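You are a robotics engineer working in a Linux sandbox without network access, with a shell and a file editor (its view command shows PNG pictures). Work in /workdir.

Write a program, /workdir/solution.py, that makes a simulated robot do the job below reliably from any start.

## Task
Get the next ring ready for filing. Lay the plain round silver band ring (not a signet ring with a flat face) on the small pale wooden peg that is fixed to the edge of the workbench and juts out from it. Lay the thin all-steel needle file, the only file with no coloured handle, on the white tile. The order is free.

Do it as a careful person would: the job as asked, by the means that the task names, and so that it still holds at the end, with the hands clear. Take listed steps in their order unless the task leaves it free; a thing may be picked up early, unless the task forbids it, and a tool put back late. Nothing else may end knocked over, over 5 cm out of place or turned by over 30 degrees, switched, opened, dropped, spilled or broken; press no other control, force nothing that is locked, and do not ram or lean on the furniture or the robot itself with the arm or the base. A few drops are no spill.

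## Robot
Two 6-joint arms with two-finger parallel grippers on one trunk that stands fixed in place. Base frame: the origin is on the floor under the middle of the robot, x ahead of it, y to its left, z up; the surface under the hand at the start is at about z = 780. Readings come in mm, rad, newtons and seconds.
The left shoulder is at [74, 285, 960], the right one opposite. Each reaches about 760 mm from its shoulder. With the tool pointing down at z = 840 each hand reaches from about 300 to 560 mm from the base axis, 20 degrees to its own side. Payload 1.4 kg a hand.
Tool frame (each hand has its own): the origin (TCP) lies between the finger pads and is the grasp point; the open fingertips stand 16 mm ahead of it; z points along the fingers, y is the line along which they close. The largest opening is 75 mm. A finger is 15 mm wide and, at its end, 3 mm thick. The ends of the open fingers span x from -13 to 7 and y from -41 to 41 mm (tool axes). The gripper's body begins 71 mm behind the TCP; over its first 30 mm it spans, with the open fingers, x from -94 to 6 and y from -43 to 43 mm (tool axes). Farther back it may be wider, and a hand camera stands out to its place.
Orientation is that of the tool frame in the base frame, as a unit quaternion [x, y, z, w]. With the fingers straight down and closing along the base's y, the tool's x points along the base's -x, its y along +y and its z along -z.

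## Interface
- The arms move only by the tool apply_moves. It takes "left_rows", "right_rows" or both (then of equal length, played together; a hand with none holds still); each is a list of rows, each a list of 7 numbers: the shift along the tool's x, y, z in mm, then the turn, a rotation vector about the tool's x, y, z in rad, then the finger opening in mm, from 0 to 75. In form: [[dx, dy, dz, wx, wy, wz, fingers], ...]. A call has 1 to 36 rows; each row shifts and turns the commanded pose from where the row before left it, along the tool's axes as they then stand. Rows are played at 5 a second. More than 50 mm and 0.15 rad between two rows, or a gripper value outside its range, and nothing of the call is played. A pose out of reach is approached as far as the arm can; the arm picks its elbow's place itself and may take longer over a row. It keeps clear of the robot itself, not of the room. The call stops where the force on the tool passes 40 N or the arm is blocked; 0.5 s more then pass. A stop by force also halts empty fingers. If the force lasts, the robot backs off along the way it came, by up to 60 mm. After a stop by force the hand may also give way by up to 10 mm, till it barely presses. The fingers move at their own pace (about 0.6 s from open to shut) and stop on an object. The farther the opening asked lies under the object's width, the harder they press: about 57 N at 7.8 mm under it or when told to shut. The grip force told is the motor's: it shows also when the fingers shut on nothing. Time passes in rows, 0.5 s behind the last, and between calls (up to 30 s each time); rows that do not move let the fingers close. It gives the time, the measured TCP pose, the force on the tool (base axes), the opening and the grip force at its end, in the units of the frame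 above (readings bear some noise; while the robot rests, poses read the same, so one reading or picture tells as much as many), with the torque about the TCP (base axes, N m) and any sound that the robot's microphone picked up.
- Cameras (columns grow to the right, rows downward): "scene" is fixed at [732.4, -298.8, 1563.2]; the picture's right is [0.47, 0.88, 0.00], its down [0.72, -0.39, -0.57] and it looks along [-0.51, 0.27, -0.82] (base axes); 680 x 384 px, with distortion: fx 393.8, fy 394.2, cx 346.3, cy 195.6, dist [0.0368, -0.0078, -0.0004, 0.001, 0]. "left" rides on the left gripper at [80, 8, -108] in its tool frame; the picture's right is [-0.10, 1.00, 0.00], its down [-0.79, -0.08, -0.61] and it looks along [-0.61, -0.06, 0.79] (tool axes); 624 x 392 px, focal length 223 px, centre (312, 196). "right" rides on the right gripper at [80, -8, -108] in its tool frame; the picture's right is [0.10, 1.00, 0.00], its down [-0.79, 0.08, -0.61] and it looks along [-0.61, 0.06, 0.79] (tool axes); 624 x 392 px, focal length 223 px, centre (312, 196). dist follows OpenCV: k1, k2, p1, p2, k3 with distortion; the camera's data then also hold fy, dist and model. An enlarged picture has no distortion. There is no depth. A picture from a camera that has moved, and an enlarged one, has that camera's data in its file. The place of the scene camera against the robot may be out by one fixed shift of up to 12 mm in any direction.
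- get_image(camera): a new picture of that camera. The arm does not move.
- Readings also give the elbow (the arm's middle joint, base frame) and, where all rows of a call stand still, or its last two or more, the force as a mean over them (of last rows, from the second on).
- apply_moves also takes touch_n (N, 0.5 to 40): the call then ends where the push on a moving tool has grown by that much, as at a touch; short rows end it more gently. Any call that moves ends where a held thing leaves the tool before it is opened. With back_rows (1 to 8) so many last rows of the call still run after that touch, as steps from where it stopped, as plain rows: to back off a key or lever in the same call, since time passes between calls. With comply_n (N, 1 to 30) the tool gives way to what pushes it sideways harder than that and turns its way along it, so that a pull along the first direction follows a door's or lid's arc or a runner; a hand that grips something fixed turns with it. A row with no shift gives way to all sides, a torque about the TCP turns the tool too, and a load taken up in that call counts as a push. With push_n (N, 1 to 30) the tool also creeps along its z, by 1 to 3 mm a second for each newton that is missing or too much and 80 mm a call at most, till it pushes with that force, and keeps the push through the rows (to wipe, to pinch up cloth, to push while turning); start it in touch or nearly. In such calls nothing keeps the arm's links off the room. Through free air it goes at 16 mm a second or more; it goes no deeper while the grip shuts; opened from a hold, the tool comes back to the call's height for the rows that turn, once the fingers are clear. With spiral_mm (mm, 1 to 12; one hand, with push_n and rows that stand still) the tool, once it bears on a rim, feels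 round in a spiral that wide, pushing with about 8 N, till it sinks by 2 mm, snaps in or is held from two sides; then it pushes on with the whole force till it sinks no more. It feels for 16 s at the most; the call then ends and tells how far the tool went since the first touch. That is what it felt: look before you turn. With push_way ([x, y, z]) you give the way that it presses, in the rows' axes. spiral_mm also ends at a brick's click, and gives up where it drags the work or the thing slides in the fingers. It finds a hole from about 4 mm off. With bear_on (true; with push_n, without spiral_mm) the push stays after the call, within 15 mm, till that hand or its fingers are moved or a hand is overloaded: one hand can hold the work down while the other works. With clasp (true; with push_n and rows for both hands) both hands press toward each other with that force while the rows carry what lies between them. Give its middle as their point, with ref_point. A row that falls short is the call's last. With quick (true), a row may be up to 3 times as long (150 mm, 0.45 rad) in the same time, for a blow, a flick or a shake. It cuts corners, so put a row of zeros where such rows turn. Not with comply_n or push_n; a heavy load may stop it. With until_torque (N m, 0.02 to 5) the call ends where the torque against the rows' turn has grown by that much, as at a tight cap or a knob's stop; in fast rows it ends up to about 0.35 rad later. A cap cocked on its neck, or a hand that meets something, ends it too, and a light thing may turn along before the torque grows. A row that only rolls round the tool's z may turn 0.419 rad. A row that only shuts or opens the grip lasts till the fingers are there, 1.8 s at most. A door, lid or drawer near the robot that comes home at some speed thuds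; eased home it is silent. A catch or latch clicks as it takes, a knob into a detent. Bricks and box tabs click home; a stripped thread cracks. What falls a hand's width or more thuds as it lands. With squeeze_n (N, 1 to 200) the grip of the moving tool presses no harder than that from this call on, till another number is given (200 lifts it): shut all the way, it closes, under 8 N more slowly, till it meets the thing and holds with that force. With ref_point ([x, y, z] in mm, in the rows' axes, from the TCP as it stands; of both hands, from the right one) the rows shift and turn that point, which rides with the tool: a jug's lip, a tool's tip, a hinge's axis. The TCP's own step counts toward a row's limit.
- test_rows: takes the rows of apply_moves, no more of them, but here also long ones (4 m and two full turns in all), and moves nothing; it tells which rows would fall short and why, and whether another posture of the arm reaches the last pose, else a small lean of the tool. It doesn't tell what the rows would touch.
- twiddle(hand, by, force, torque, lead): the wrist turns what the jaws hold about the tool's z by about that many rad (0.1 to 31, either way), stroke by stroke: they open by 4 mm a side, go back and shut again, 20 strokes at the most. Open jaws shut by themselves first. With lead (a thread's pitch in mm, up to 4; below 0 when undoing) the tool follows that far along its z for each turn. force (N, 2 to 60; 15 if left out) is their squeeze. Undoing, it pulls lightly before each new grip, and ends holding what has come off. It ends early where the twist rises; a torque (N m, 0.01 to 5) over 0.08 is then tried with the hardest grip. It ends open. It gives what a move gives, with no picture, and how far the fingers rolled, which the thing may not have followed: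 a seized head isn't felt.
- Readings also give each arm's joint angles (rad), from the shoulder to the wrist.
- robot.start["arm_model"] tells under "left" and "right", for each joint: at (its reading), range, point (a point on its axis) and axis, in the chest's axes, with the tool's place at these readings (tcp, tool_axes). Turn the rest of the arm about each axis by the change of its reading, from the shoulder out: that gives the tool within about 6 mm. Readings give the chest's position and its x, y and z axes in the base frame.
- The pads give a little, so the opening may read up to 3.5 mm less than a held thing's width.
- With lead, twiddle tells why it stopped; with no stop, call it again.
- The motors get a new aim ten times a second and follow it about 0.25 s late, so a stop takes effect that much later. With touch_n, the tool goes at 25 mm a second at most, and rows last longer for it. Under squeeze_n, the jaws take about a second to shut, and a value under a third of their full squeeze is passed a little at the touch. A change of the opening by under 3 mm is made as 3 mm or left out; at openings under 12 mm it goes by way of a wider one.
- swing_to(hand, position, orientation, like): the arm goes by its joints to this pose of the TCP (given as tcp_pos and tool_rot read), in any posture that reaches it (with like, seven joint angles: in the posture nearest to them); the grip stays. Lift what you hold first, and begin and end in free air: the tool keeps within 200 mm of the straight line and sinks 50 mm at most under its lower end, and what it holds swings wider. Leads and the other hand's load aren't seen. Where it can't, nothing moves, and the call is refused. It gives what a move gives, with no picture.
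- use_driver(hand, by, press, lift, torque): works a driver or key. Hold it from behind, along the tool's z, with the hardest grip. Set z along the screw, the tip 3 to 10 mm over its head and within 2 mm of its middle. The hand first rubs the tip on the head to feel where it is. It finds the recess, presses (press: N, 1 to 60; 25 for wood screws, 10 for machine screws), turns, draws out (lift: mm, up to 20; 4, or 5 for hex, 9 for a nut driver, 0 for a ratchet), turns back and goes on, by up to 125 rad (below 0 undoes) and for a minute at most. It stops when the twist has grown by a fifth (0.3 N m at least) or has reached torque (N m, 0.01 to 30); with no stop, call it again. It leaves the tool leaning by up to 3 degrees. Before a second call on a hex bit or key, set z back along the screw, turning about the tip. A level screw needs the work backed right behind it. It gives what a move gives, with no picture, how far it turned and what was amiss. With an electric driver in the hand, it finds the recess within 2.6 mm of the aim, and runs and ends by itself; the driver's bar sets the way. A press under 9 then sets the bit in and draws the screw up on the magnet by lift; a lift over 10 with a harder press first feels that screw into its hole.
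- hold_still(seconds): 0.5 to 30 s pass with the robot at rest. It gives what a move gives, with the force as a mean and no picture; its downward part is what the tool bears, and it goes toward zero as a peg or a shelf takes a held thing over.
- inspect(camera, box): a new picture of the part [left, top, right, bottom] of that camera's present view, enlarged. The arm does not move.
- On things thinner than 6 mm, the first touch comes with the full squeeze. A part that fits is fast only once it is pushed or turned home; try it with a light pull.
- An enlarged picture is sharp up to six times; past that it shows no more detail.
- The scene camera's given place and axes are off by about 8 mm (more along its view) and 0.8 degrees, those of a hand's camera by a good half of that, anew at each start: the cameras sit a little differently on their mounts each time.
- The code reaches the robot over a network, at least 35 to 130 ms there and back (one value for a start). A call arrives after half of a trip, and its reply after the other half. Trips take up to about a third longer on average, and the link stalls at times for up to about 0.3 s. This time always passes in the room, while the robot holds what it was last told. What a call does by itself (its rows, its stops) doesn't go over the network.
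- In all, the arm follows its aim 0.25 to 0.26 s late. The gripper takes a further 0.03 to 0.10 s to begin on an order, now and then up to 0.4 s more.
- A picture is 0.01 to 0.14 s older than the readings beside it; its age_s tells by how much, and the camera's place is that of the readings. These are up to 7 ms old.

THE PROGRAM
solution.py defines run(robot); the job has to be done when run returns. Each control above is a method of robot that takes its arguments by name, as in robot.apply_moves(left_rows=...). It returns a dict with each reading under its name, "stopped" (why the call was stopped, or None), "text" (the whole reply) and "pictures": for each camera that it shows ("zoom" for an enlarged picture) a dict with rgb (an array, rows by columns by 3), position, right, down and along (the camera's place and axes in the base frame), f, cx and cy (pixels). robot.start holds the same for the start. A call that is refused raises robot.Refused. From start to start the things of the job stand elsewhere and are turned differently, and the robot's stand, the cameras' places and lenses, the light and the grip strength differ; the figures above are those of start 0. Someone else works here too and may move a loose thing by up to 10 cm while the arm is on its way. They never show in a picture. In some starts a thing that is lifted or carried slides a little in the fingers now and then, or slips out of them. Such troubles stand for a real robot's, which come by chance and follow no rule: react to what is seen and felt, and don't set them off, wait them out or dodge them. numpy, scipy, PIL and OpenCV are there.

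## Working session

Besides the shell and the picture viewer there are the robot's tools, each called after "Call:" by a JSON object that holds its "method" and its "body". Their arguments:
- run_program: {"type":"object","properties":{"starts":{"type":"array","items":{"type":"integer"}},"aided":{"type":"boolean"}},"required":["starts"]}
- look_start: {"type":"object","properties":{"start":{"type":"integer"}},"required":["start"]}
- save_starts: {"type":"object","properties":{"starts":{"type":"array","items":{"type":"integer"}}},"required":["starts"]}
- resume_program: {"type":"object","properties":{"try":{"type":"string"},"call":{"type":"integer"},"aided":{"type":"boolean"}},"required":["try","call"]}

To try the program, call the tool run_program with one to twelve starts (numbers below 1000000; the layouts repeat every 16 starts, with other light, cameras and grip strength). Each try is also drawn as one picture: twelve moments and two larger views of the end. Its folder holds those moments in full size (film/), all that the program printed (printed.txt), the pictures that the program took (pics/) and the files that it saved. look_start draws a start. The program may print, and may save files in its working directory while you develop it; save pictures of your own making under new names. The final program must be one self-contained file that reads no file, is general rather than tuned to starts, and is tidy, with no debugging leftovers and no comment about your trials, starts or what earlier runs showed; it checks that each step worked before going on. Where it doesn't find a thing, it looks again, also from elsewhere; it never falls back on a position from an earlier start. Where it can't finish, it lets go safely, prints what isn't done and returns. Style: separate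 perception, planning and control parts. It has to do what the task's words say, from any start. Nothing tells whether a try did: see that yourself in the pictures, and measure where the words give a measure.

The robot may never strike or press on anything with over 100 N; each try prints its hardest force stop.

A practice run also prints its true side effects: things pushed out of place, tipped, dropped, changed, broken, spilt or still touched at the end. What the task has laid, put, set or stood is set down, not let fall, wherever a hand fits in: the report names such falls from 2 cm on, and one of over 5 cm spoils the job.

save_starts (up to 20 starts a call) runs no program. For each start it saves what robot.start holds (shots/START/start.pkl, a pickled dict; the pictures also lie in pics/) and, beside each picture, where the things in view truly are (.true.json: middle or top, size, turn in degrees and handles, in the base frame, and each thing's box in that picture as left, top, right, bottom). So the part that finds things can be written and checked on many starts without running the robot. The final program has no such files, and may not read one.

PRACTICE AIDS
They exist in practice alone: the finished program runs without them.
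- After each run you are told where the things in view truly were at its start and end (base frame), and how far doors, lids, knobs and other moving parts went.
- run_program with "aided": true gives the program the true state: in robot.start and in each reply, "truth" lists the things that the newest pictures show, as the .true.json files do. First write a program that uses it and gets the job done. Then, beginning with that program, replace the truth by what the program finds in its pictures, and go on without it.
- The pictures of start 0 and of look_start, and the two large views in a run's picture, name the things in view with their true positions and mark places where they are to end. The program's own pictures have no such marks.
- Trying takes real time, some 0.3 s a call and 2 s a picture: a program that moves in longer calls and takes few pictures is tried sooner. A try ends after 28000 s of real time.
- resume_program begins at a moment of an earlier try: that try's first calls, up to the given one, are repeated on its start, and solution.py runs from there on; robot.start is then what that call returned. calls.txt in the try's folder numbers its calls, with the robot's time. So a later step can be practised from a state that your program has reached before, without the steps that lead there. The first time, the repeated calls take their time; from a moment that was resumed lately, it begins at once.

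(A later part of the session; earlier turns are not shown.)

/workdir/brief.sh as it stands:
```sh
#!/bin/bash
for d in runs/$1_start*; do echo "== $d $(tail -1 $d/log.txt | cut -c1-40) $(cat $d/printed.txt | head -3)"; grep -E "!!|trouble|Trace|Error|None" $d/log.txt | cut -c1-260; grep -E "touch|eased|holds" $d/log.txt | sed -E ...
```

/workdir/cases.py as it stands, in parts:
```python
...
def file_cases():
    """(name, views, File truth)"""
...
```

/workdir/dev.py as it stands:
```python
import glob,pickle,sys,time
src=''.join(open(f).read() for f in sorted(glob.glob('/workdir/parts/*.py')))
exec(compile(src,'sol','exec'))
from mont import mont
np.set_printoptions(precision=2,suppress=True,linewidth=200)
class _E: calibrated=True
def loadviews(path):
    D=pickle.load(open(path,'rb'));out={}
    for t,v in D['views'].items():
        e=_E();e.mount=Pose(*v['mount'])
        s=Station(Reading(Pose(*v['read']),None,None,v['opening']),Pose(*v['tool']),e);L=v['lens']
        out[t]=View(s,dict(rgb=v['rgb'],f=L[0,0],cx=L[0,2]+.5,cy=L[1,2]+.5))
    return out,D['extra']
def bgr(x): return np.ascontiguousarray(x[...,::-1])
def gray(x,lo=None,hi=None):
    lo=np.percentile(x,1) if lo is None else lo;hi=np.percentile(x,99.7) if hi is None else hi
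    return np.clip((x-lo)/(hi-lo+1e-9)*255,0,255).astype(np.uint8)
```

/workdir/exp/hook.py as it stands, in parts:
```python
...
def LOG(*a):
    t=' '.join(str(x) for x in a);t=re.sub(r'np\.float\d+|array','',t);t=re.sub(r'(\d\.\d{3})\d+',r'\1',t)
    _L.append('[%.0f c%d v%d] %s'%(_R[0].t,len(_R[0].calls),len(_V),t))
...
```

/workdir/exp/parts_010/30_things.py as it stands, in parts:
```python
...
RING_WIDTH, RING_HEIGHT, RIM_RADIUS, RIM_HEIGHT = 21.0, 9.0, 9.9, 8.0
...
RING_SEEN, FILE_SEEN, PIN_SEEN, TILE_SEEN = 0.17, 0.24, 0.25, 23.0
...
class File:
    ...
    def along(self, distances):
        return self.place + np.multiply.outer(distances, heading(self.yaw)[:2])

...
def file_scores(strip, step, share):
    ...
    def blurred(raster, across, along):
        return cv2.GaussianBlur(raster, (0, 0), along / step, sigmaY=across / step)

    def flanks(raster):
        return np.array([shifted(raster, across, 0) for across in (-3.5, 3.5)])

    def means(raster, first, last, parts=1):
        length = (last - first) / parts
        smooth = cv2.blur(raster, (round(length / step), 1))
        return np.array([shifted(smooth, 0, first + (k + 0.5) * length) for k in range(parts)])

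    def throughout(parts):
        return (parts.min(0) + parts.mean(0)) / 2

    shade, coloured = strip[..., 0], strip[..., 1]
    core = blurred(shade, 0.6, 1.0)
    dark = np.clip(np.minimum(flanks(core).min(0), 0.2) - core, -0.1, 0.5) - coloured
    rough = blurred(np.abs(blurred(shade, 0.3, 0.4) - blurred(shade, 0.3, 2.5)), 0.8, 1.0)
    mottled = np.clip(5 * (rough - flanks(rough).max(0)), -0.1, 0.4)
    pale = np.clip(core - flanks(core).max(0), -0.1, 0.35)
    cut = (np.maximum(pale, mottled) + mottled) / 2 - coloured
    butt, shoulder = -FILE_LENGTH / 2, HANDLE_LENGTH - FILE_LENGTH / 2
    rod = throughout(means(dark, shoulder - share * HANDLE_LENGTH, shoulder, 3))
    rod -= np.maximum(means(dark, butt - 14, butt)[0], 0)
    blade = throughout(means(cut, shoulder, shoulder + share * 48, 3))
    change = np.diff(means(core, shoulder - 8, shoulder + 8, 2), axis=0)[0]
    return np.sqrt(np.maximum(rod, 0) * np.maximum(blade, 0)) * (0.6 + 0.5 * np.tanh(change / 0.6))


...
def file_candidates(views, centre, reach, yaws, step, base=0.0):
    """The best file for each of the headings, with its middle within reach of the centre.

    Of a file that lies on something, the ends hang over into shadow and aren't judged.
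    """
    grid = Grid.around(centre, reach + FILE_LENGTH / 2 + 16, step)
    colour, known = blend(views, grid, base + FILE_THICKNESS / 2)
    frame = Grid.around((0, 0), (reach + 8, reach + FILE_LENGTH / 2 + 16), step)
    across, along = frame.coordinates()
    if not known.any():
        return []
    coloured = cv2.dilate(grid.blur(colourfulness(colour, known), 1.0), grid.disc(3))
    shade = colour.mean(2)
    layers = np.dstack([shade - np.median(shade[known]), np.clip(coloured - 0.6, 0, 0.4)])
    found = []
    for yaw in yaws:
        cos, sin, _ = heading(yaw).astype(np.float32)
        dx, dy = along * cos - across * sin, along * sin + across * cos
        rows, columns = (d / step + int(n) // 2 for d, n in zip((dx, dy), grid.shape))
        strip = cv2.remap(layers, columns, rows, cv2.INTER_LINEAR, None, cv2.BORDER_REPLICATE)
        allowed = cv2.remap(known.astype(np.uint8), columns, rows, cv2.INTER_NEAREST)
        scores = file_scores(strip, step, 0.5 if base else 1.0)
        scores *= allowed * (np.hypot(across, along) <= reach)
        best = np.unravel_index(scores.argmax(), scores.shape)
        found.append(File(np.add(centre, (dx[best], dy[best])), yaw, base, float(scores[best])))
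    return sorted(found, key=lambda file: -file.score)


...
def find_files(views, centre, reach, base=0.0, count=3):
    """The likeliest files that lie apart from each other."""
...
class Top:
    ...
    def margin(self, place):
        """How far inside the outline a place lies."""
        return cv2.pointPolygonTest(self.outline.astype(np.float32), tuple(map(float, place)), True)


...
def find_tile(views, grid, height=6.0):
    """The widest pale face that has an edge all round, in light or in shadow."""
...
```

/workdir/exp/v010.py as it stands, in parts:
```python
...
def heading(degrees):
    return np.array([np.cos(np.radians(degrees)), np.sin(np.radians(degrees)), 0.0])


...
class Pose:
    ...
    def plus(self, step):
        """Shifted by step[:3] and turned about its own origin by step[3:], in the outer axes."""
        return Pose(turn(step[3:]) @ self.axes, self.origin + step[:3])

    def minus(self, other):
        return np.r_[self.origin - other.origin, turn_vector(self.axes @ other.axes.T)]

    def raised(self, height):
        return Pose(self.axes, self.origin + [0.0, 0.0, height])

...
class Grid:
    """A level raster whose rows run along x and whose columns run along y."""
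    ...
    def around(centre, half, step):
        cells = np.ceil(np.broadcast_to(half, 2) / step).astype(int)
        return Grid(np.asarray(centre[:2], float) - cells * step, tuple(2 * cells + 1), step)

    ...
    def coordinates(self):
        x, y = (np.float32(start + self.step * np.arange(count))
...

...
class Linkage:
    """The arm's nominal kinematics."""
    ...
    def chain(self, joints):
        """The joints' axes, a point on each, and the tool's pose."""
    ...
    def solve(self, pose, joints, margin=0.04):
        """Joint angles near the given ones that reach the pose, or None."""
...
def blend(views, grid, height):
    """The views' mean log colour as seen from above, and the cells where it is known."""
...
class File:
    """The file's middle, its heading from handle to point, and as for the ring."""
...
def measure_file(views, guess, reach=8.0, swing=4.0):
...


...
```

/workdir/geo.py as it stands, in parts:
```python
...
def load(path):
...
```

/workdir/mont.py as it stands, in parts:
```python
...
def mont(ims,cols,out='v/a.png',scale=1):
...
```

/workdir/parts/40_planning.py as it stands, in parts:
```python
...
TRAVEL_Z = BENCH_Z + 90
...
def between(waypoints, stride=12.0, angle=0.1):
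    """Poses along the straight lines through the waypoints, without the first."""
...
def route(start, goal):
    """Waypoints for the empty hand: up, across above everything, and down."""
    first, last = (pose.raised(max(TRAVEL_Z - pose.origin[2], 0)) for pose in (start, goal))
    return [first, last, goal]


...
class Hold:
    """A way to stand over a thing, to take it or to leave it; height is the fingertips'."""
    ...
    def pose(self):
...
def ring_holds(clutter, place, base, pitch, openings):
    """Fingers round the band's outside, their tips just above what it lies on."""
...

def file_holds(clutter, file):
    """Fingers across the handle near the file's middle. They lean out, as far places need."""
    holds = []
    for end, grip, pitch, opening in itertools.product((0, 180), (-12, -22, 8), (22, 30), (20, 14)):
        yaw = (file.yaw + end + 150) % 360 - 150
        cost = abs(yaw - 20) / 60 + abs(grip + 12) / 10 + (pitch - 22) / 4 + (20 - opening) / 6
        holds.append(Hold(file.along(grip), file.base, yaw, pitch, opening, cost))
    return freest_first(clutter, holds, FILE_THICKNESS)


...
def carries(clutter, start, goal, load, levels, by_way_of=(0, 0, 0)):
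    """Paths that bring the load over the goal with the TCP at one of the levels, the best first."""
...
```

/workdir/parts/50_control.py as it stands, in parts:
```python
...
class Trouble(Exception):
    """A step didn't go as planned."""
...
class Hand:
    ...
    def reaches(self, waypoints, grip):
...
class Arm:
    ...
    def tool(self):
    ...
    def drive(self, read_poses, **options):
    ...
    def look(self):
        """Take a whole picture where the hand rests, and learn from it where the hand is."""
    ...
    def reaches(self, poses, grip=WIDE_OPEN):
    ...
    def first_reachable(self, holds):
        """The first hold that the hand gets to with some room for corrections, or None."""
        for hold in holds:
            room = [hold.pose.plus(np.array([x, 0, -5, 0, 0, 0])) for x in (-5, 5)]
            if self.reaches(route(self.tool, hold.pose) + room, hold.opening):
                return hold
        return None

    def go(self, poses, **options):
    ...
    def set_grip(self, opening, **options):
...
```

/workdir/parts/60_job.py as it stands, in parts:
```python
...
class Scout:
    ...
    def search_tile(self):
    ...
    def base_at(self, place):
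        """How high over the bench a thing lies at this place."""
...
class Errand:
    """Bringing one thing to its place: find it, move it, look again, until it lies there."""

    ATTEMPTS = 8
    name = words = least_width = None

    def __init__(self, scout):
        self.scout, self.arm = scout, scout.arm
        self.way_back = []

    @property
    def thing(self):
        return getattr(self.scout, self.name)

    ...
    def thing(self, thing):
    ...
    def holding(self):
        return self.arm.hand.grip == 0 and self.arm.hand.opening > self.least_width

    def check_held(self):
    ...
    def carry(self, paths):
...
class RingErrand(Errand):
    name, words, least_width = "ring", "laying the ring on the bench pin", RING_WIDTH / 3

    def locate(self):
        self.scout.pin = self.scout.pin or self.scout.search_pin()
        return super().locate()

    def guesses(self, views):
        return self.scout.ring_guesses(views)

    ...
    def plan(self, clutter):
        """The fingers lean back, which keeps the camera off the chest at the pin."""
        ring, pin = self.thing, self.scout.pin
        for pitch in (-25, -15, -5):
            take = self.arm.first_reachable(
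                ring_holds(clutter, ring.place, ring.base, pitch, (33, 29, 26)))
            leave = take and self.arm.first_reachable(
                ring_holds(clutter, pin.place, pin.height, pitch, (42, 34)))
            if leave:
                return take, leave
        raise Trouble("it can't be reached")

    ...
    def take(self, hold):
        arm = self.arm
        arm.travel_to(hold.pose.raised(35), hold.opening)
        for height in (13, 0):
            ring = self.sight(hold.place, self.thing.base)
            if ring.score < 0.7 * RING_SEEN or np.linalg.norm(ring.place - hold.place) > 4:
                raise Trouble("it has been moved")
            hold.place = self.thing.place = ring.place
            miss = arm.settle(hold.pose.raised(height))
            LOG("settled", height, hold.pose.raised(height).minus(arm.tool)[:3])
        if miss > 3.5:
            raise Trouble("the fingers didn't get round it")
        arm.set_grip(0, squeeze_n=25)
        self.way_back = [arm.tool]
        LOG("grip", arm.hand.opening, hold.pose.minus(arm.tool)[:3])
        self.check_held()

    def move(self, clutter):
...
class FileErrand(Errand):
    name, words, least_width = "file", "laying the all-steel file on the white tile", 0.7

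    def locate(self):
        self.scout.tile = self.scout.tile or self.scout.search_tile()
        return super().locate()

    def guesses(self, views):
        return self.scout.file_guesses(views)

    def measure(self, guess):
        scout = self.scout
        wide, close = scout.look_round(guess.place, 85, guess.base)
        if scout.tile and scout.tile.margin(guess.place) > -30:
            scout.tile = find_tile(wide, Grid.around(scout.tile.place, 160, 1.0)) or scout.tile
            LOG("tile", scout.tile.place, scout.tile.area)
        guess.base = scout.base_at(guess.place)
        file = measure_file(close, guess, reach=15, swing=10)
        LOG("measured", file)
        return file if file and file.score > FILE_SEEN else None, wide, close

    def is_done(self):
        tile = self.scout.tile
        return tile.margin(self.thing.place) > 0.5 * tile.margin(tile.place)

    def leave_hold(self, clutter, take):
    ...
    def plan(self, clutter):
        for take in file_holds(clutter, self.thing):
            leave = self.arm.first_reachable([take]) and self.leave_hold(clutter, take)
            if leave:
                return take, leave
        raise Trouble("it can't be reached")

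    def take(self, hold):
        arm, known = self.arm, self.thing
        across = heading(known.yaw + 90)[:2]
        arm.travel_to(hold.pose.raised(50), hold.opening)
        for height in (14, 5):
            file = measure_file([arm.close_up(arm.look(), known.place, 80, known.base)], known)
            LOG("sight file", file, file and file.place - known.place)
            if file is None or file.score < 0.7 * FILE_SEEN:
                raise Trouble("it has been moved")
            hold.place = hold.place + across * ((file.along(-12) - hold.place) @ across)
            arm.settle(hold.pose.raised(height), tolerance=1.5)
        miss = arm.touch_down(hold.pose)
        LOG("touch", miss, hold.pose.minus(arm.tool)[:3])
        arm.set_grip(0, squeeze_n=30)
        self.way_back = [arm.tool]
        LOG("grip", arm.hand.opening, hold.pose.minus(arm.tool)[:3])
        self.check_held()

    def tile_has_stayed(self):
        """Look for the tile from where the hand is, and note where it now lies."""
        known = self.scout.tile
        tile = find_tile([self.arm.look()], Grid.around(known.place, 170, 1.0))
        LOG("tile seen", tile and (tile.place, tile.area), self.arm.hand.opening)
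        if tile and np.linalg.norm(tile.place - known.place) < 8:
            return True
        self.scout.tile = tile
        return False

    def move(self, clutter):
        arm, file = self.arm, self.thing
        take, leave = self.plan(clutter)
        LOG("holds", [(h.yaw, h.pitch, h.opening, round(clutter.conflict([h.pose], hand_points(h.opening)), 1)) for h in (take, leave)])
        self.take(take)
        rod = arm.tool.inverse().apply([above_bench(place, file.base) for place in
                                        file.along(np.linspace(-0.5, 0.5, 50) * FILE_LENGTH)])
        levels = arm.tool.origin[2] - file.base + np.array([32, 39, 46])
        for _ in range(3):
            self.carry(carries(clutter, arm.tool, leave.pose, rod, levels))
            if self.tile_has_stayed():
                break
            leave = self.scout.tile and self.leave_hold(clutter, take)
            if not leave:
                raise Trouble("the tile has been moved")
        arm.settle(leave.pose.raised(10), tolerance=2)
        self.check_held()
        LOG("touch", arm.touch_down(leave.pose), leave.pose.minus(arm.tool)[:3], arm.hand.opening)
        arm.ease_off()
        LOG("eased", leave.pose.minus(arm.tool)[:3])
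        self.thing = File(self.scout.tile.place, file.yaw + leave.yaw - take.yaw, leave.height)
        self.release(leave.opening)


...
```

```bash
cd /workdir && ./brief.sh 011
```

```text
== runs/011_start14 [206 c156 v58] cpu 46.174 
holds [(20, -25, 33, 0.0), (20, -25, 42, (0.3))] T-0.133 holds [((105.5), 22, 20, (0.0)), (10, 22, 18, (3.2))] T-1.357 T-0.086 E-0.5 

== runs/011_start15 [172 c126 v46] cpu 37.276 Not done: laying the all-steel file on the white tile; it wasn't found.
Not done: laying the ring on the bench pin; it wasn't found.
[172 c126 v46] measured None
[172 c126 v46] file None
[172 c126 v46] ring None
holds [(0, -25, 33, (0.3)), (20, -25, 42, (0.3))] T0.981 holds [((106.5), 22, 20, (0.0)), (10, 22, 18, (3.2))] T-0.172 T0.131 E-0.5 

== runs/011_start16 [241 c184 v72] cpu 57.895 
[132 c107 v43] trouble it has been moved 19.6
[147 c119 v49] file None
holds [(20, -25, 33, (0.2)), (20, -25, 42, (0.3))] T0.180 holds [((106.5), 22, 20, (0.0)), (10, 22, 18, (3.2))] holds [((107.0), 22, 14, (0.1)), (10, 22, 18, (3.2))] T1.341 T2.181 E-3.5 

== runs/011_start17 [204 c162 v58] cpu 40.511 
holds [(20, -25, 26, (0.2)), (20, -25, 42, (0.3))] T0.191 holds [((104.0), 22, 20, (0.0)), (10, 22, 18, (3.2))] T0.562 T2.168 E-4.3 

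== runs/011_start18 [186 c150 v58] cpu 43.839 
holds [(20, -25, 33, 0.0), (20, -25, 42, (0.3))] T-0.298 holds [((106.0), 22, 20, (0.0)), (10, 22, 18, (3.2))] T-1.159 T-0.363 E-0.2 

== runs/011_start19 [548 c422 v157] cpu 143.551 Not done: laying the all-steel file on the white tile; every attempt failed.
[130 c110 v45] trouble it has been moved 20.1
[147 c123 v51] file None
[195 c157 v63] tile seen None 1.7
[195 c157 v63] trouble the tile has been moved 1.7
[314 c244 v86] tile seen None 1.7
[314 c244 v86] trouble the tile has been moved 1.7
[425 c320 v107] !! stopped in row 16 (right hand): the held thing left the tool; the commanded pose is now the measured one ['stopped in row 16 (right hand): the held thing left the tool; the commanded pose is now the measured one']
[425 c320 v107] trouble the arm stopped short 0.0
[439 c333 v113] file None
[458 c348 v121] trouble it has been moved 20.1
[477 c365 v129] trouble it has been moved 20.2
[496 c382 v137] trouble it has been moved 21.1
[516 c399 v145] trouble it has been moved 20.1
holds [(20, -25, 33, 0.0), (20, -25, 42, (0.3))] T-0.193 holds [((107.0), 22, 20, (0.0)), (10, 22, 18, (3.2))] holds [((108.0), 22, 14, (2.4)), (10, 22, 18, (3.2))] T0.271 holds [((108.0), 22, 14, (3.2)), (10, 22, 18, (3.2))] T0.195 holds [((108.0), 22, 20, (0.0)), (10, 22, 18, (3.2))] T0.276 holds [((35.5), 22, 20, (0.0)), (10,

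== runs/011_start20 [197 c157 v58] cpu 44.567 
holds [(20, -25, 33, 0.0), (20, -25, 42, (0.3))] T0.211 holds [((106.0), 22, 20, (0.0)), (10, 22, 18, (3.2))] T-1.594 T0.058 E-0.6 

== runs/011_start21 [246 c204 v74] cpu 61.395 
[137 c125 v45] trouble it has been moved 19.9
[153 c138 v51] file None
holds [(50, -25, 33, (2.7)), (20, -25, 42, (0.1))] T0.393 holds [((106.0), 22, 20, (0.0)), (10, 22, 18, (3.2))] holds [((107.5), 22, 14, (0.0)), (10, 22, 18, (3.2))] T-0.285 T-0.031 E-1.3 
```

```bash
cd /workdir && tail -12 runs/011_start15/log.txt | cut -c1-200; echo; sed -n '/c110/,$p' runs/011_start19/log.txt | cut -c1-210 | grep -v "\] file File" | head -48; python3 - <<'E'
import pickle,numpy as np
C=pickle.load(open('/workdir/runs/011_start15/calls.pkl','rb'))['calls']
for n,kw,d in C[-4:]: print(n,np.round(d['right_joint angles'],3),d['right_tcp_pos'])
st=pickle.load(open('/workdir/runs/011_start15/calls.pkl','rb'))['start'];print(st['arm_model']['right']['range'],st['arm_model']['right']['point'][0])
E
```

```text
[166 c123 v46] touch 0.131 [-0.6 -0.3 -0.1] 1.9
[167 c124 v46] eased [-0.6 -0.7 -0.5]
[172 c126 v46] tile [579.5 -94. ] 6537.5
[172 c126 v46] measured None
[172 c126 v46] file None
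[172 c126 v46] file guesses []
[172 c126 v46] file guesses []
[172 c126 v46] measured Ring(place=([ 177.2, -192.7]), base=(-2.0), score=0.0)
[172 c126 v46] ring None
[172 c126 v46] ring guesses [(([ 160., -510.]), 0, 0.0), (([ 160., -510.]), 0, 0.0), (([ 160., -510.]), 0, 0.0)]
[172 c126 v46] ring guesses [(([ 160., -510.]), 0, 0.0), (([ 160., -510.]), 0, 0.0), (([ 160., -510.]), 0, 0.0)]
[172 c126 v46] cpu 37.276

[130 c110 v45] sight file File(place=([ 276.2, -202.2]), yaw=(103.0), base=0.0, score=0.0) [ 36.7 -88. ]
[130 c110 v45] trouble it has been moved 20.1
[147 c123 v51] measured File(place=([ 274.9, -211.9]), yaw=(97.0), base=0.0, score=0.0)
[147 c123 v51] file None
[147 c123 v51] file guesses [(([253.3, -78.9]), (108.0), 0.45), (([ 373.2, -233.3]), (92.5), 0.28), (([369.1, -13.1]), (268.5), 0.19), (([ 334.7, -169.8]), (-1.5), 0.0)]
[161 c133 v57] measured File(place=([252.6, -78.2]), yaw=(108.0), base=0.0, score=0.460)
[161 c135 v57] holds [((108.0), 22, 14, (2.4)), (10, 22, 18, (3.2))]
[167 c138 v59] sight file File(place=([252.9, -77.7]), yaw=(108.5), base=0.0, score=0.439) [0.3 0.5]
[171 c141 v61] sight file File(place=([252.9, -77.7]), yaw=(107.5), base=0.0, score=0.402) [0.3 0.5]
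[180 c147 v61] touch 0.271 [-0.5 -0.4 -0.3]
[182 c148 v61] grip 1.7 [-0.5 -0.4 -0.3]
[182 c149 v61] carry [([ 261.1, -101.3,  828.4]), ([ 261.1, -101.3,  828.4]), ([405.9, -96.9, 828.4]), ([550.8, -92.6, 828.4]), ([550.8, -92.6, 828.4])]
[191 c152 v62] tile seen (([568.2, -92.4]), 5238.499) 1.7
[191 c154 v62] carry [([549.4, -87.4, 828.4]), ([549.4, -87.4, 828.4]), ([546.7, -92. , 828.4]), ([543.9, -96.7, 828.4]), ([543.9, -96.7, 828.4])]
[195 c157 v63] tile seen None 1.7
[195 c157 v63] trouble the tile has been moved 1.7
[270 c214 v80] measured File(place=([253. , -78.1]), yaw=(108.0), base=0.0, score=0.460)
[270 c216 v80] holds [((108.0), 22, 14, (3.2)), (10, 22, 18, (3.2))]
[277 c219 v82] sight file File(place=([253.1, -77.2]), yaw=(108.0), base=0.0, score=0.445) [0.1 0.9]
[282 c223 v84] sight file File(place=([253.3, -77.6]), yaw=(107.5), base=0.0, score=0.379) [0.3 0.5]
[299 c234 v84] touch 0.195 [-0.2 -1.4 -0.2]
[301 c235 v84] grip 1.7 [-0.1 -0.9 -0.2]
[301 c236 v84] carry [([ 261. , -100.6,  828.3]), ([ 261. , -100.6,  828.3]), ([405.8, -96.4, 828.3]), ([550.6, -92.1, 828.3]), ([550.6, -92.1, 828.3])]
[310 c239 v85] tile seen (([568.4, -93. ]), 5236.499) 1.7
[310 c241 v85] carry [([551.1, -87.7, 828.3]), ([551.1, -87.7, 828.3]), ([547.6, -92.5, 828.3]), ([544.1, -97.3, 828.3]), ([544.1, -97.3, 828.3])]
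[314 c244 v86] tile seen None 1.7
[314 c244 v86] trouble the tile has been moved 1.7
[395 c301 v103] measured File(place=([253.3, -78.9]), yaw=(108.0), base=0.0, score=0.460)
[395 c303 v103] holds [((108.0), 22, 20, (0.0)), (10, 22, 18, (3.2))]
[402 c306 v105] sight file File(place=([253.3, -77.6]), yaw=(108.0), base=0.0, score=0.443) [0.  1.3]
[407 c310 v107] sight file File(place=([252.9, -77.7]), yaw=(107.5), base=0.0, score=0.428) [-0.4  1.1]
[417 c316 v107] touch 0.276 [ 0.5  0.4 -0.3]
[419 c317 v107] grip 1.7 [-0.5 -0.6 -0.2]
[419 c318 v107] carry [([ 261.3, -101.8,  828.4]), ([ 261.3, -101.8,  828.4]), ([406.1, -97.3, 828.4]), ([550.9, -92.8, 828.4]), ([550.9, -92.8, 828.4])]
[425 c320 v107] !! stopped in row 16 (right hand): the held thing left the tool; the commanded pose is now the measured one ['stopped in row 16 (right hand): the held thing left the tool; the commanded pose is 
[425 c320 v107] trouble the arm stopped short 0.0
[439 c333 v113] measured File(place=([380.7, -85.6]), yaw=(110.0), base=0.0, score=0.003)
[439 c333 v113] file None
[439 c333 v113] file guesses [(([387.2, -79.2]), (36.0), 0.3), (([ 524.7, -104.3]), (272.0), 0.21), (([ 665. , -296.3]), (92.5), 0.2), (([ 463.9, -248. ]), (274.5), 0.2)]
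[453 c343 v119] measured File(place=([387.2, -79.2]), yaw=(35.5), base=0.0, score=0.326)
[453 c345 v119] holds [((35.5), 22, 20, (0.0)), (10, 22, 18, (3.2))]
[458 c348 v121] sight file File(place=([388.3, -79.4]), yaw=(35.0), base=0.0, score=0.148) [ 1.1 -0.2]
[458 c348 v121] trouble it has been moved 20.1
[472 c360 v127] measured File(place=([387.2, -79.2]), yaw=(35.5), base=0.0, score=0.327)
[472 c362 v127] holds [((35.5), 22, 20, (0.0)), (10, 22, 18, (3.2))]
[477 c365 v129] sight file File(place=([387.4, -79.5]), yaw=(35.5), base=0.0, score=0.150) [ 0.2 -0.3]
[477 c365 v129] trouble it has been moved 20.2
[492 c377 v135] measured File(place=([387.2, -79.2]), yaw=(35.5), base=0.0, score=0.325)
apply_moves [0.384 1.134 0.    0.791 0.887 1.658 0.239] [568.6, -98.8, 801.0]
apply_moves [0.386 1.134 0.    0.791 0.887 1.658 0.239] [568.6, -98.4, 801.4]
apply_moves [0.384 1.134 0.    0.791 0.888 1.656 0.239] [568.6, -98.8, 801.4]
apply_moves [0.384 1.14  0.    0.721 0.983 1.656 0.239] [563.5, -100.8, 815.1]
[[-2.58309, 3.01942], [-1.53589, 2.05949], [0.0, 0.0], [0.03491, 3.05433], [-1.53589, 1.53589], [0.03491, 3.10669], [-2.05949, 2.05949]] [60.0, -300.0, -40.9]
```

```bash
cd /workdir && cat > t30.py <<'E'
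from dev import *
V,ex=loadviews('runs/011_start19/views.pkl')
mont([bgr(V[k].rgb) for k in (62,85,114,116,119,120)],3,'v/a.png',0.85)
E
python3 t30.py
```

```text
(no output)
```

View /workdir/v/a.png

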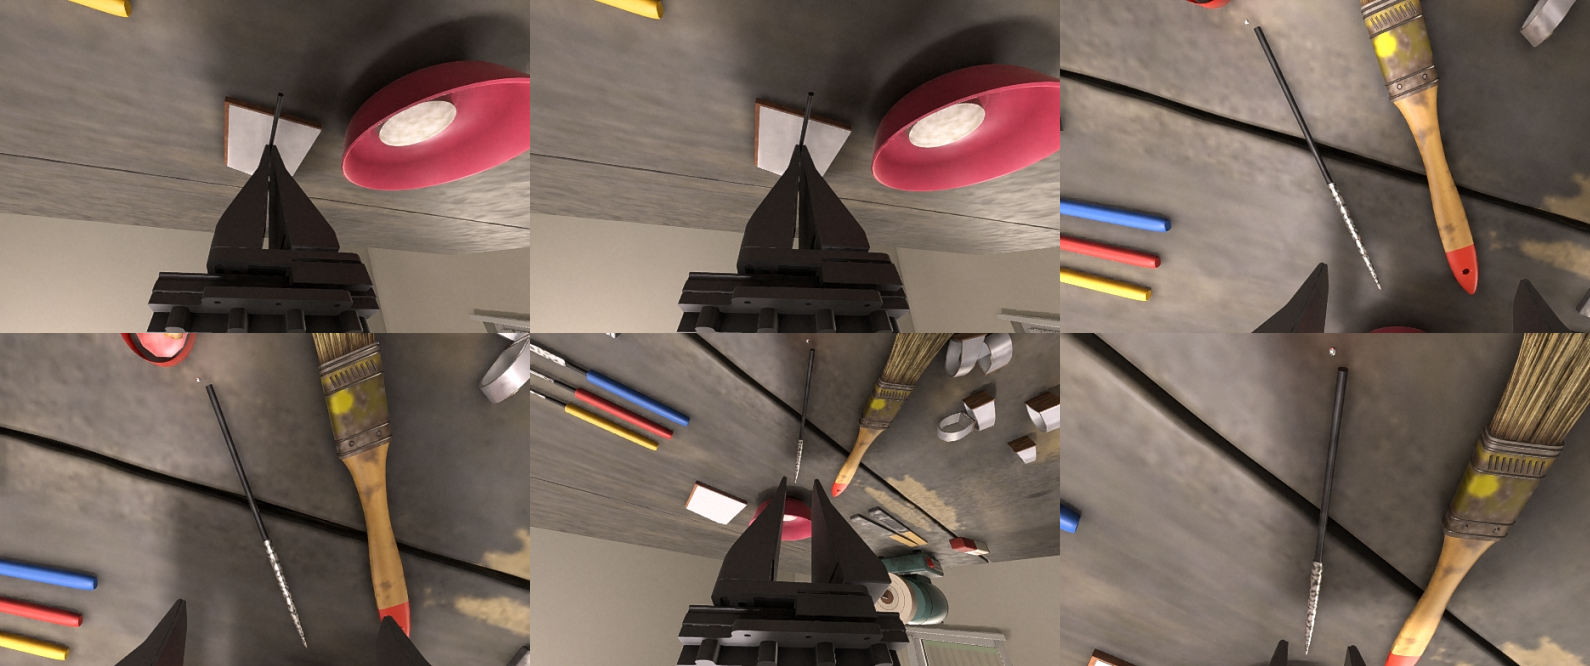

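```bash
cd /workdir && cat > t31.py <<'E'
from dev import *
import glob
for path in sorted(glob.glob('runs/01[01]_start*/calls.pkl'))[:14]:
    D=pickle.load(open(path,'rb'));L=Linkage(D['start'])
    far=max((d for n,kw,d in D['calls'] if n=='apply_moves' and d['right_tcp_pos'][2]<812),key=lambda d:d['right_tcp_pos'][0])
    q=np.array(far['right_joint angles'])[L.moving];pose=Pose(Rotation.from_quat(far['right_tool_rot']).as_matrix(),far['right_tcp_pos'])
    res=[]
    for z in (800,830,850,870,890):
        p=pose.raised(z-pose.origin[2]);room=-1
        for dx in range(-30,60,2):
            if L.solve(p.plus(np.r_[dx,0,0,0,0,0.]),q) is None: break
            room=dx
        res.append(room)
    print(path[5:17],pose.origin,q[2].round(2),'room in x at z=800..890',res,'model miss',L.chain(q)[2].minus(pose)[:3])
E
python3 t31.py
```

```text
010_start10/ [569.8 -91.3 806.3] 0.94 room in x at z=800..890 [34, 28, 22, 16, 10] model miss [-0.03 -0.39 -0.08]
010_start11/ [567.2 -94.1 808.5] 0.98 room in x at z=800..890 [40, 34, 28, 22, 16] model miss [-0.04 -0.71 -0.6 ]
010_start12/ [570.6 -95.4 802. ] 0.82 room in x at z=800..890 [24, 18, 12, 6, 0] model miss [0.36 0.45 0.52]
010_start13/ [570.2 -94.9 804.4] 0.92 room in x at z=800..890 [32, 26, 22, 16, 8] model miss [-0.14  0.31 -0.16]
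010_start8/c [569.8 -85.2 811.3] 1.04 room in x at z=800..890 [46, 40, 36, 30, 24] model miss [ 0.    0.16 -0.23]
010_start9/c [570.1 -95.7 802.1] 0.84 room in x at z=800..890 [24, 18, 12, 6, 0] model miss [-0.31 -0.21  0.34]
011_start14/ [567.7 -98.6 808.9] 0.87 room in x at z=800..890 [28, 22, 18, 12, 4] model miss [-0.04 -0.03 -0.49]
011_start15/ [568.8 -99.  804.1] 0.76 room in x at z=800..890 [18, 12, 8, 2, -6] model miss [-0.05  0.51 -0.85]
011_start16/ [569.7 -94.6 804.2] 0.88 room in x at z=800..890 [28, 22, 18, 12, 4] model miss [ 0.09 -0.4   0.04]
011_start17/ [569.5 -94.1 807.2] 1.0 room in x at z=800..890 [40, 34, 30, 24, 16] model miss [-0.31 -0.39 -0.21]
011_start18/ [569.9 -97.6 803.3] 0.87 room in x at z=800..890 [28, 22, 16, 10, 2] model miss [-0.24  0.07  0.05]
011_start19/ [272.  -88.9 801.4] 2.37 room in x at z=800..890 [58, 58, 58, 58, 58] model miss [-0.89 -0.2  -0.71]
011_start20/ [564.7 -91.5 808.1] 1.03 room in x at z=800..890 [44, 38, 34, 28, 20] model miss [ 0.02 -0.62 -0.71]
011_start21/ [568.3 -91.  810.8] 1.05 room in x at z=800..890 [48, 42, 36, 30, 24] model miss [-0.12  0.15 -0.23]
```

```bash
cd /workdir
cat > t32.py <<'E'
from cases import *
V,ex=loadviews('runs/011_start19/views.pkl')
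f=File(np.array([387.2,-79.2]),35.5,0.)
ims=[]
for name,views in (('wide',[V[107],V[109],V[111]]),('close',[V[114],V[116],V[118]]),('sight',[V[120]]),('false',[V[45],V[47],V[49]]),('falseC',[V[46],V[48],V[50]])):
    if 'false' in name: f=File(np.array([373.2,-233.3]),92.5,0.)
    g=Grid.around(f.place,100,0.4)
    colour,known=blend(views,g,f.base+1.6)
    fr=Grid.around((0,0),(14,90),0.4);ac,al=fr.coordinates();c,s,_=heading(f.yaw).astype(np.float32)
    dx,dy=al*c-ac*s,al*s+ac*c
    sh=colour.mean(2);sh=sh-np.median(sh[known])
    st=cv2.remap(sh,dy/0.4+int(g.shape[1])//2,dx/0.4+int(g.shape[0])//2,cv2.INTER_LINEAR)
    im=cv2.cvtColor(gray(st,-1.2,1.0),cv2.COLOR_GRAY2BGR);cv2.putText(im,name,(2,10),0,0.35,(0,255,255));ims.append(im)
    print(name,measure_file(views,f).score,st[22:49:2,70:150].mean(1))
mont(ims,2,'v/a.png',1.8)
E
python3 t32.py
```

```text
wide 0.3005693256855011 [ 0.02  0.01  0.06 -0.24 -0.51 -0.02 -0.73 -0.51  0.01 -0.04 -0.04 -0.02  0.01  0.03]
close 0.32521653175354004 [ 0.1   0.07  0.05 -0.09 -0.53  0.04 -0.75 -0.66 -0.03 -0.02  0.03  0.07  0.1   0.12]
sight 0.1475384384393692 [-0.43 -0.49 -0.57 -0.64 -0.76 -0.35 -0.71 -0.86 -0.62 -0.57 -0.49 -0.44 -0.4  -0.38]
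false 0.2967486083507538 [ 0.03  0.03  0.01 -0.02 -0.2  -0.69 -1.26 -1.42 -1.44 -1.55 -1.16 -0.29  0.18  0.18]
falseC 0.008367789909243584 [-1.3  -1.36 -1.4  -1.46 -1.51 -1.56 -1.64 -1.69 -1.74 -1.83 -1.92 -1.97 -2.02 -2.06]
```

View /workdir/v/a.png

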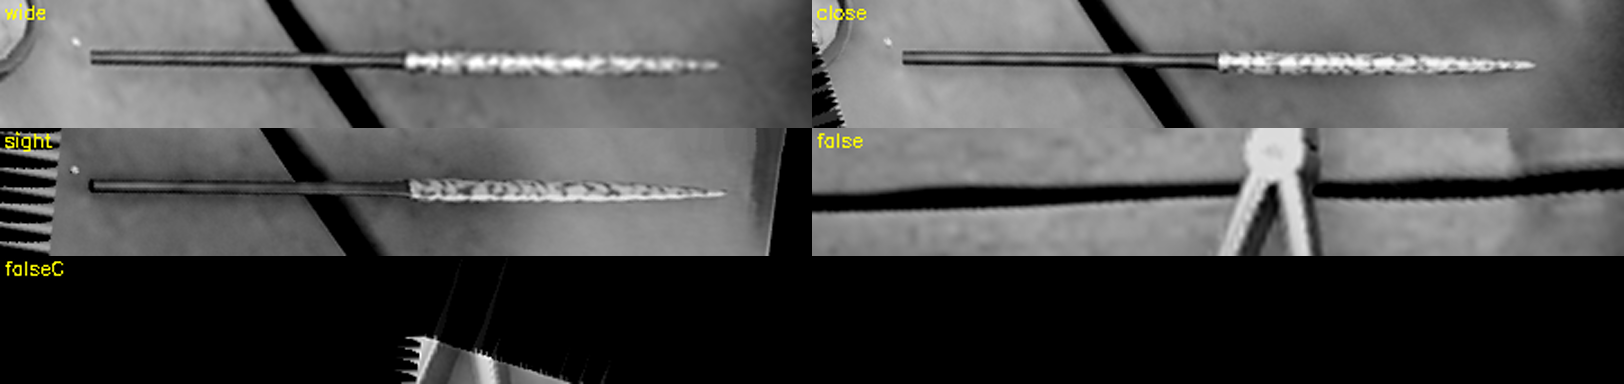

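```bash
cd /workdir && python3 - <<'E'
p='parts/30_things.py';s=open(p).read()
a=s.index("    shade, coloured = strip[..., 0]");b=s.index("    pale = np.clip(core")
s=s[:a]+'''    shade, coloured = strip[..., 0], strip[..., 1]
    core = blurred(shade, 0.6, 1.0)
    matt = cv2.morphologyEx(blurred(shade, 0.2, 1.0), cv2.MORPH_OPEN, np.ones((int(2 / step) | 1, 1)))
    matt = blurred(matt, 0.6, 0.2)
    dark = np.clip(np.minimum(flanks(matt).min(0), 0.2) - matt, -0.1, 0.5) - coloured
    light = np.exp(shade - blurred(shade, 5.0, 5.0))
    rough = blurred(np.abs(blurred(light, 0.3, 0.4) - blurred(light, 0.3, 2.5)), 0.8, 1.0)
    mottled = np.clip(5 * (rough - flanks(rough).max(0)), -0.1, 0.4)
'''+s[b:]
open(p,'w').write(s)
E
cat > t33.py <<'E'
from cases import *
C=file_cases();out={}
def top(name,views):
    r=find_files(views,(400,-170),330,0.,4)
    print(name,[(np.round(x.place).tolist(),round(float(x.yaw)),round(x.score,2)) for x in r])
for name,views,f in C:
    if 'sweep' in name:
        if name[1] in '126': top(name,views)
    else: out.setdefault(re.sub(r'\d+|s\d ','',name),[]).append(round(measure_file(views,f,15,6).score,2))
for k,v in out.items(): print(k,min(v),max(v))
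del C
V,ex=loadviews('runs/011_start19/views.pkl')
f=File(np.array([387.2,-79.2]),35.5,0.)
print([round(measure_file(views,f).score,2) for views in ([V[114],V[116],V[118]],[V[120]],[V[128]])])
top('moved',[V[45],V[47],V[49]]);top('slipped',[V[107],V[109],V[111]]);top('far',[V[k] for k in range(63,74)])
E
python3 t33.py
```

```text
s1 sweep [([243.0, -112.0], 106, 0.36), ([464.0, -249.0], 274, 0.19), ([380.0, 106.0], 86, 0.15), ([475.0, -410.0], 181, 0.13)]
s2 sweep [([244.0, -114.0], 106, 0.48), ([380.0, 105.0], 86, 0.21), ([466.0, -252.0], 274, 0.2), ([372.0, -407.0], 94, 0.15)]
s6 sweep [([242.0, -115.0], 107, 0.4), ([465.0, -249.0], 274, 0.21), ([476.0, -409.0], 182, 0.17), ([376.0, 78.0], 87, 0.16)]
close 0.39 0.47
sight 0.33 0.45
tile 0.39 0.47
[0.35, 0.2, 0.23]
moved [([254.0, -78.0], 108, 0.47), ([311.0, -241.0], 196, 0.19), ([371.0, -216.0], 268, 0.17), ([373.0, -363.0], 267, 0.15)]
slipped [([387.0, -79.0], 36, 0.34), ([372.0, 106.0], 88, 0.21), ([464.0, -248.0], 274, 0.21), ([372.0, -212.0], 268, 0.18)]
far [([254.0, -78.0], 108, 0.47), ([372.0, 106.0], 88, 0.2), ([464.0, -247.0], 274, 0.17), ([475.0, -408.0], 182, 0.16)]
```

```bash
cd /workdir && python3 - <<'E'
def edit(p,pairs):
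    s=open(p).read()
    for a,b in pairs:
        assert a in s,(p,a)
        s=s.replace(a,b)
    open(p,'w').write(s)
edit('parts/30_things.py',[("np.clip(coloured - 0.6, 0, 0.4)","np.clip(coloured - 0.6, 0, 0.5)"),
('''    matt = cv2.morphologyEx(blurred(shade, 0.2, 1.0), cv2.MORPH_OPEN, np.ones((int(2 / step) | 1, 1)))
    matt = blurred(matt, 0.6, 0.2)
''','''    highlight = np.ones((int(2 / step) | 1, 1))
    matt = blurred(cv2.morphologyEx(blurred(shade, 0.2, 1.0), cv2.MORPH_OPEN, highlight), 0.6, 0.2)
''')])
edit('parts/40_planning.py',[('''    """Waypoints for the empty hand: up, across above everything, and down."""
    first, last = (pose.raised(max(TRAVEL_Z - pose.origin[2], 0)) for pose in (start, goal))
    return [first, last, goal]
''','''    """Waypoints for the empty hand: back along the fingers, across above everything, and down."""
    def drawn_back(pose):
        fingers = pose.axes[:, 2]
        return Pose(pose.axes, pose.origin + fingers / fingers[2] * max(TRAVEL_Z - pose.origin[2], 0))

    return [drawn_back(start), drawn_back(goal), goal]
''')])
edit('parts/50_control.py',[('''            room = [hold.pose.plus(np.array([x, 0, -5, 0, 0, 0])) for x in (-5, 5)]
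''','''            room = [hold.pose.plus(np.array([x, 0, z, 0, 0, 0]))
                    for x, z in ((-5, -5), (5, -5), (5, 45))]
''')])
edit('parts/60_job.py',[
('''    name = words = least_width = None
''','''    name = words = widths = None
'''),
('''        self.way_back = []

    @property''','''        self.way_back = []
        self.failed_holds = []

    @property'''),
('''        return self.arm.hand.grip == 0 and self.arm.hand.opening > self.least_width
''','''        return self.arm.hand.grip == 0 and self.widths[0] < self.arm.hand.opening < self.widths[1]

    def untried_first(self, holds):
        def failures(hold):
            return sum(abs(hold.yaw - other.yaw) < 15 and np.linalg.norm(hold.place - other.place) < 4
                       for other in self.failed_holds)

        return sorted(holds, key=failures)

    def grip(self, hold, squeeze):
        self.arm.set_grip(0, squeeze_n=squeeze)
        LOG("grip", self.arm.hand.opening, hold.pose.minus(self.arm.tool)[:3])
        if not self.holding():
            self.failed_holds.append(hold)
            raise Trouble("the fingers didn't close on it")
        self.way_back = [self.arm.tool]
'''),
('name, words, least_width = "ring", "laying the ring on the bench pin", RING_WIDTH / 3','name, words, widths = "ring", "laying the ring on the bench pin", (RING_HEIGHT - 3, RING_WIDTH + 2)'),
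('name, words, least_width = "file", "laying the all-steel file on the white tile", 0.7','name, words, widths = "file", "laying the all-steel file on the white tile", (0.7, 5.5)'),
('''            take = self.arm.first_reachable(
                ring_holds(clutter, ring.place, ring.base, pitch, (33, 29, 26)))
''','''            take = self.arm.first_reachable(self.untried_first(
                ring_holds(clutter, ring.place, ring.base, pitch, (33, 29, 26))))
'''),
('ring.score < 0.7 * RING_SEEN or','ring.score < RING_SEEN / 2 or'),
('''            raise Trouble("the fingers didn't get round it")
        arm.set_grip(0, squeeze_n=25)
        self.way_back = [arm.tool]
        LOG("grip", arm.hand.opening, hold.pose.minus(arm.tool)[:3])
        self.check_held()
''','''            self.failed_holds.append(hold)
            raise Trouble("the fingers didn't get round it")
        self.grip(hold, squeeze=25)
'''),
('''        if scout.tile and scout.tile.margin(guess.place) > -30:
            scout.tile = find_tile(wide, Grid.around(scout.tile.place, 160, 1.0)) or scout.tile
            LOG("tile", scout.tile.place, scout.tile.area)
        guess.base = scout.base_at(guess.place)
        file = measure_file(close, guess, reach=15, swing=10)
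        LOG("measured", file)
        return file if file and file.score > FILE_SEEN else None, wide, close
''','''        if scout.tile.margin(guess.place) > -30:
            around = Grid.around(scout.tile.place, 160, 1.0)
            scout.tile = find_tile(wide, around) or scout.search_tile()
            LOG("tile", scout.tile.place, scout.tile.area)
        for bases in ((0,), (4, 8, 12)):
            guesses = (File(guess.place, guess.yaw, scout.base_at(guess.place) + b) for b in bases)
            files = filter(None, (measure_file(close, g, reach=15, swing=10) for g in guesses))
            file = max(files, key=lambda file: file.score, default=None)
            LOG("measured", file)
            if file and file.score > FILE_SEEN:
                return file, wide, close
        return None, wide, close
'''),
('''        return tile.margin(self.thing.place) > 0.5 * tile.margin(tile.place)
''','''        inside = tile.margin(self.thing.place) > 0.5 * tile.margin(tile.place)
        return inside and self.thing.base == tile.height
'''),
('''        for take in file_holds(clutter, self.thing):
''','''        floor = self.scout.base_at(self.thing.place)
        for take in self.untried_first(file_holds(clutter, self.thing, floor)):
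'''),
('''            if file is None or file.score < 0.7 * FILE_SEEN:
''','''            if file is None or file.score < FILE_SEEN / 3:
'''),
('''        arm.set_grip(0, squeeze_n=30)
        self.way_back = [arm.tool]
        LOG("grip", arm.hand.opening, hold.pose.minus(arm.tool)[:3])
        self.check_held()
''','''        self.grip(hold, squeeze=30)
'''),
('''    def tile_has_stayed(self):
        """Look for the tile from where the hand is, and note where it now lies."""
        known = self.scout.tile
        tile = find_tile([self.arm.look()], Grid.around(known.place, 170, 1.0))
        LOG("tile seen", tile and (tile.place, tile.area), self.arm.hand.opening)
        if tile and np.linalg.norm(tile.place - known.place) < 8:
            return True
        self.scout.tile = tile
        return False
''','''    def moved_tile(self):
        """The tile, if it shows elsewhere than it was; the fingers may hide its far part."""
        known = self.scout.tile
        tile = find_tile([self.arm.look()], Grid.around(known.place, 170, 1.0))
        LOG("tile seen", tile and (tile.place, tile.area), self.arm.hand.opening)
        return tile if tile and min(map(known.margin, tile.outline)) < -12 else None
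'''),
('''        levels = arm.tool.origin[2] - file.base + np.array([32, 39, 46])
        for _ in range(3):
            self.carry(carries(clutter, arm.tool, leave.pose, rod, levels))
            if self.tile_has_stayed():
                break
            leave = self.scout.tile and self.leave_hold(clutter, take)
            if not leave:
                raise Trouble("the tile has been moved")
''','''        levels = arm.tool.origin[2] - take.height + np.array([32, 39, 46])
        self.carry(carries(clutter, arm.tool, leave.pose, rod, levels))
        if tile := self.moved_tile():
            self.scout.tile = tile
            leave = self.leave_hold(clutter, take)
            if leave is None:
                raise Trouble("the tile has been moved out of reach")
            self.carry(carries(clutter, arm.tool, leave.pose, rod, levels))
'''),
])
edit('parts/40_planning.py',[("def file_holds(clutter, file):","def file_holds(clutter, file, floor):"),("Hold(file.along(grip), file.base, yaw","Hold(file.along(grip), floor, yaw")])
E
cat > exp/chaos.py <<'E'

# practice only: let go mid-carry once per errand, to exercise the recovery
_carry=Errand.carry
def _ccarry(s,paths):
    if s.name in CHAOS and not getattr(s,'_dropped',0):
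        s._dropped=1
        path=next(p for p in paths if s.arm.reaches(p,0))
        rng=np.random.default_rng(int(s.arm.robot.start['pictures']['right']['rgb'].sum())+len(s.name))
        poses=between(path[:4] if s.name=='ring' else path,3.0,0.03)
        k=int(len(poses)*rng.uniform(*CHAOS[s.name]));s.way_back+=path
        s.arm.go(path[:1],stride=8.,pause=0)
        s.arm.go(poses[4:k:5]+[poses[k]],stride=16.,pause=0)
        s.arm.drive([],grip=s.arm.hand.opening+14,pause=2);s.arm.set_grip(0)
        LOG('!! chaos drop',s.name,s.arm.tool.origin)
        raise Trouble('dropped')
    _carry(s,paths)
Errand.carry=_ccarry
CHAOS={'ring':(0.1,0.95),'file':(0.1,0.6)}
E
./mk.sh "exp/hook.py exp/chaos.py"
```

```text
(no output)
```

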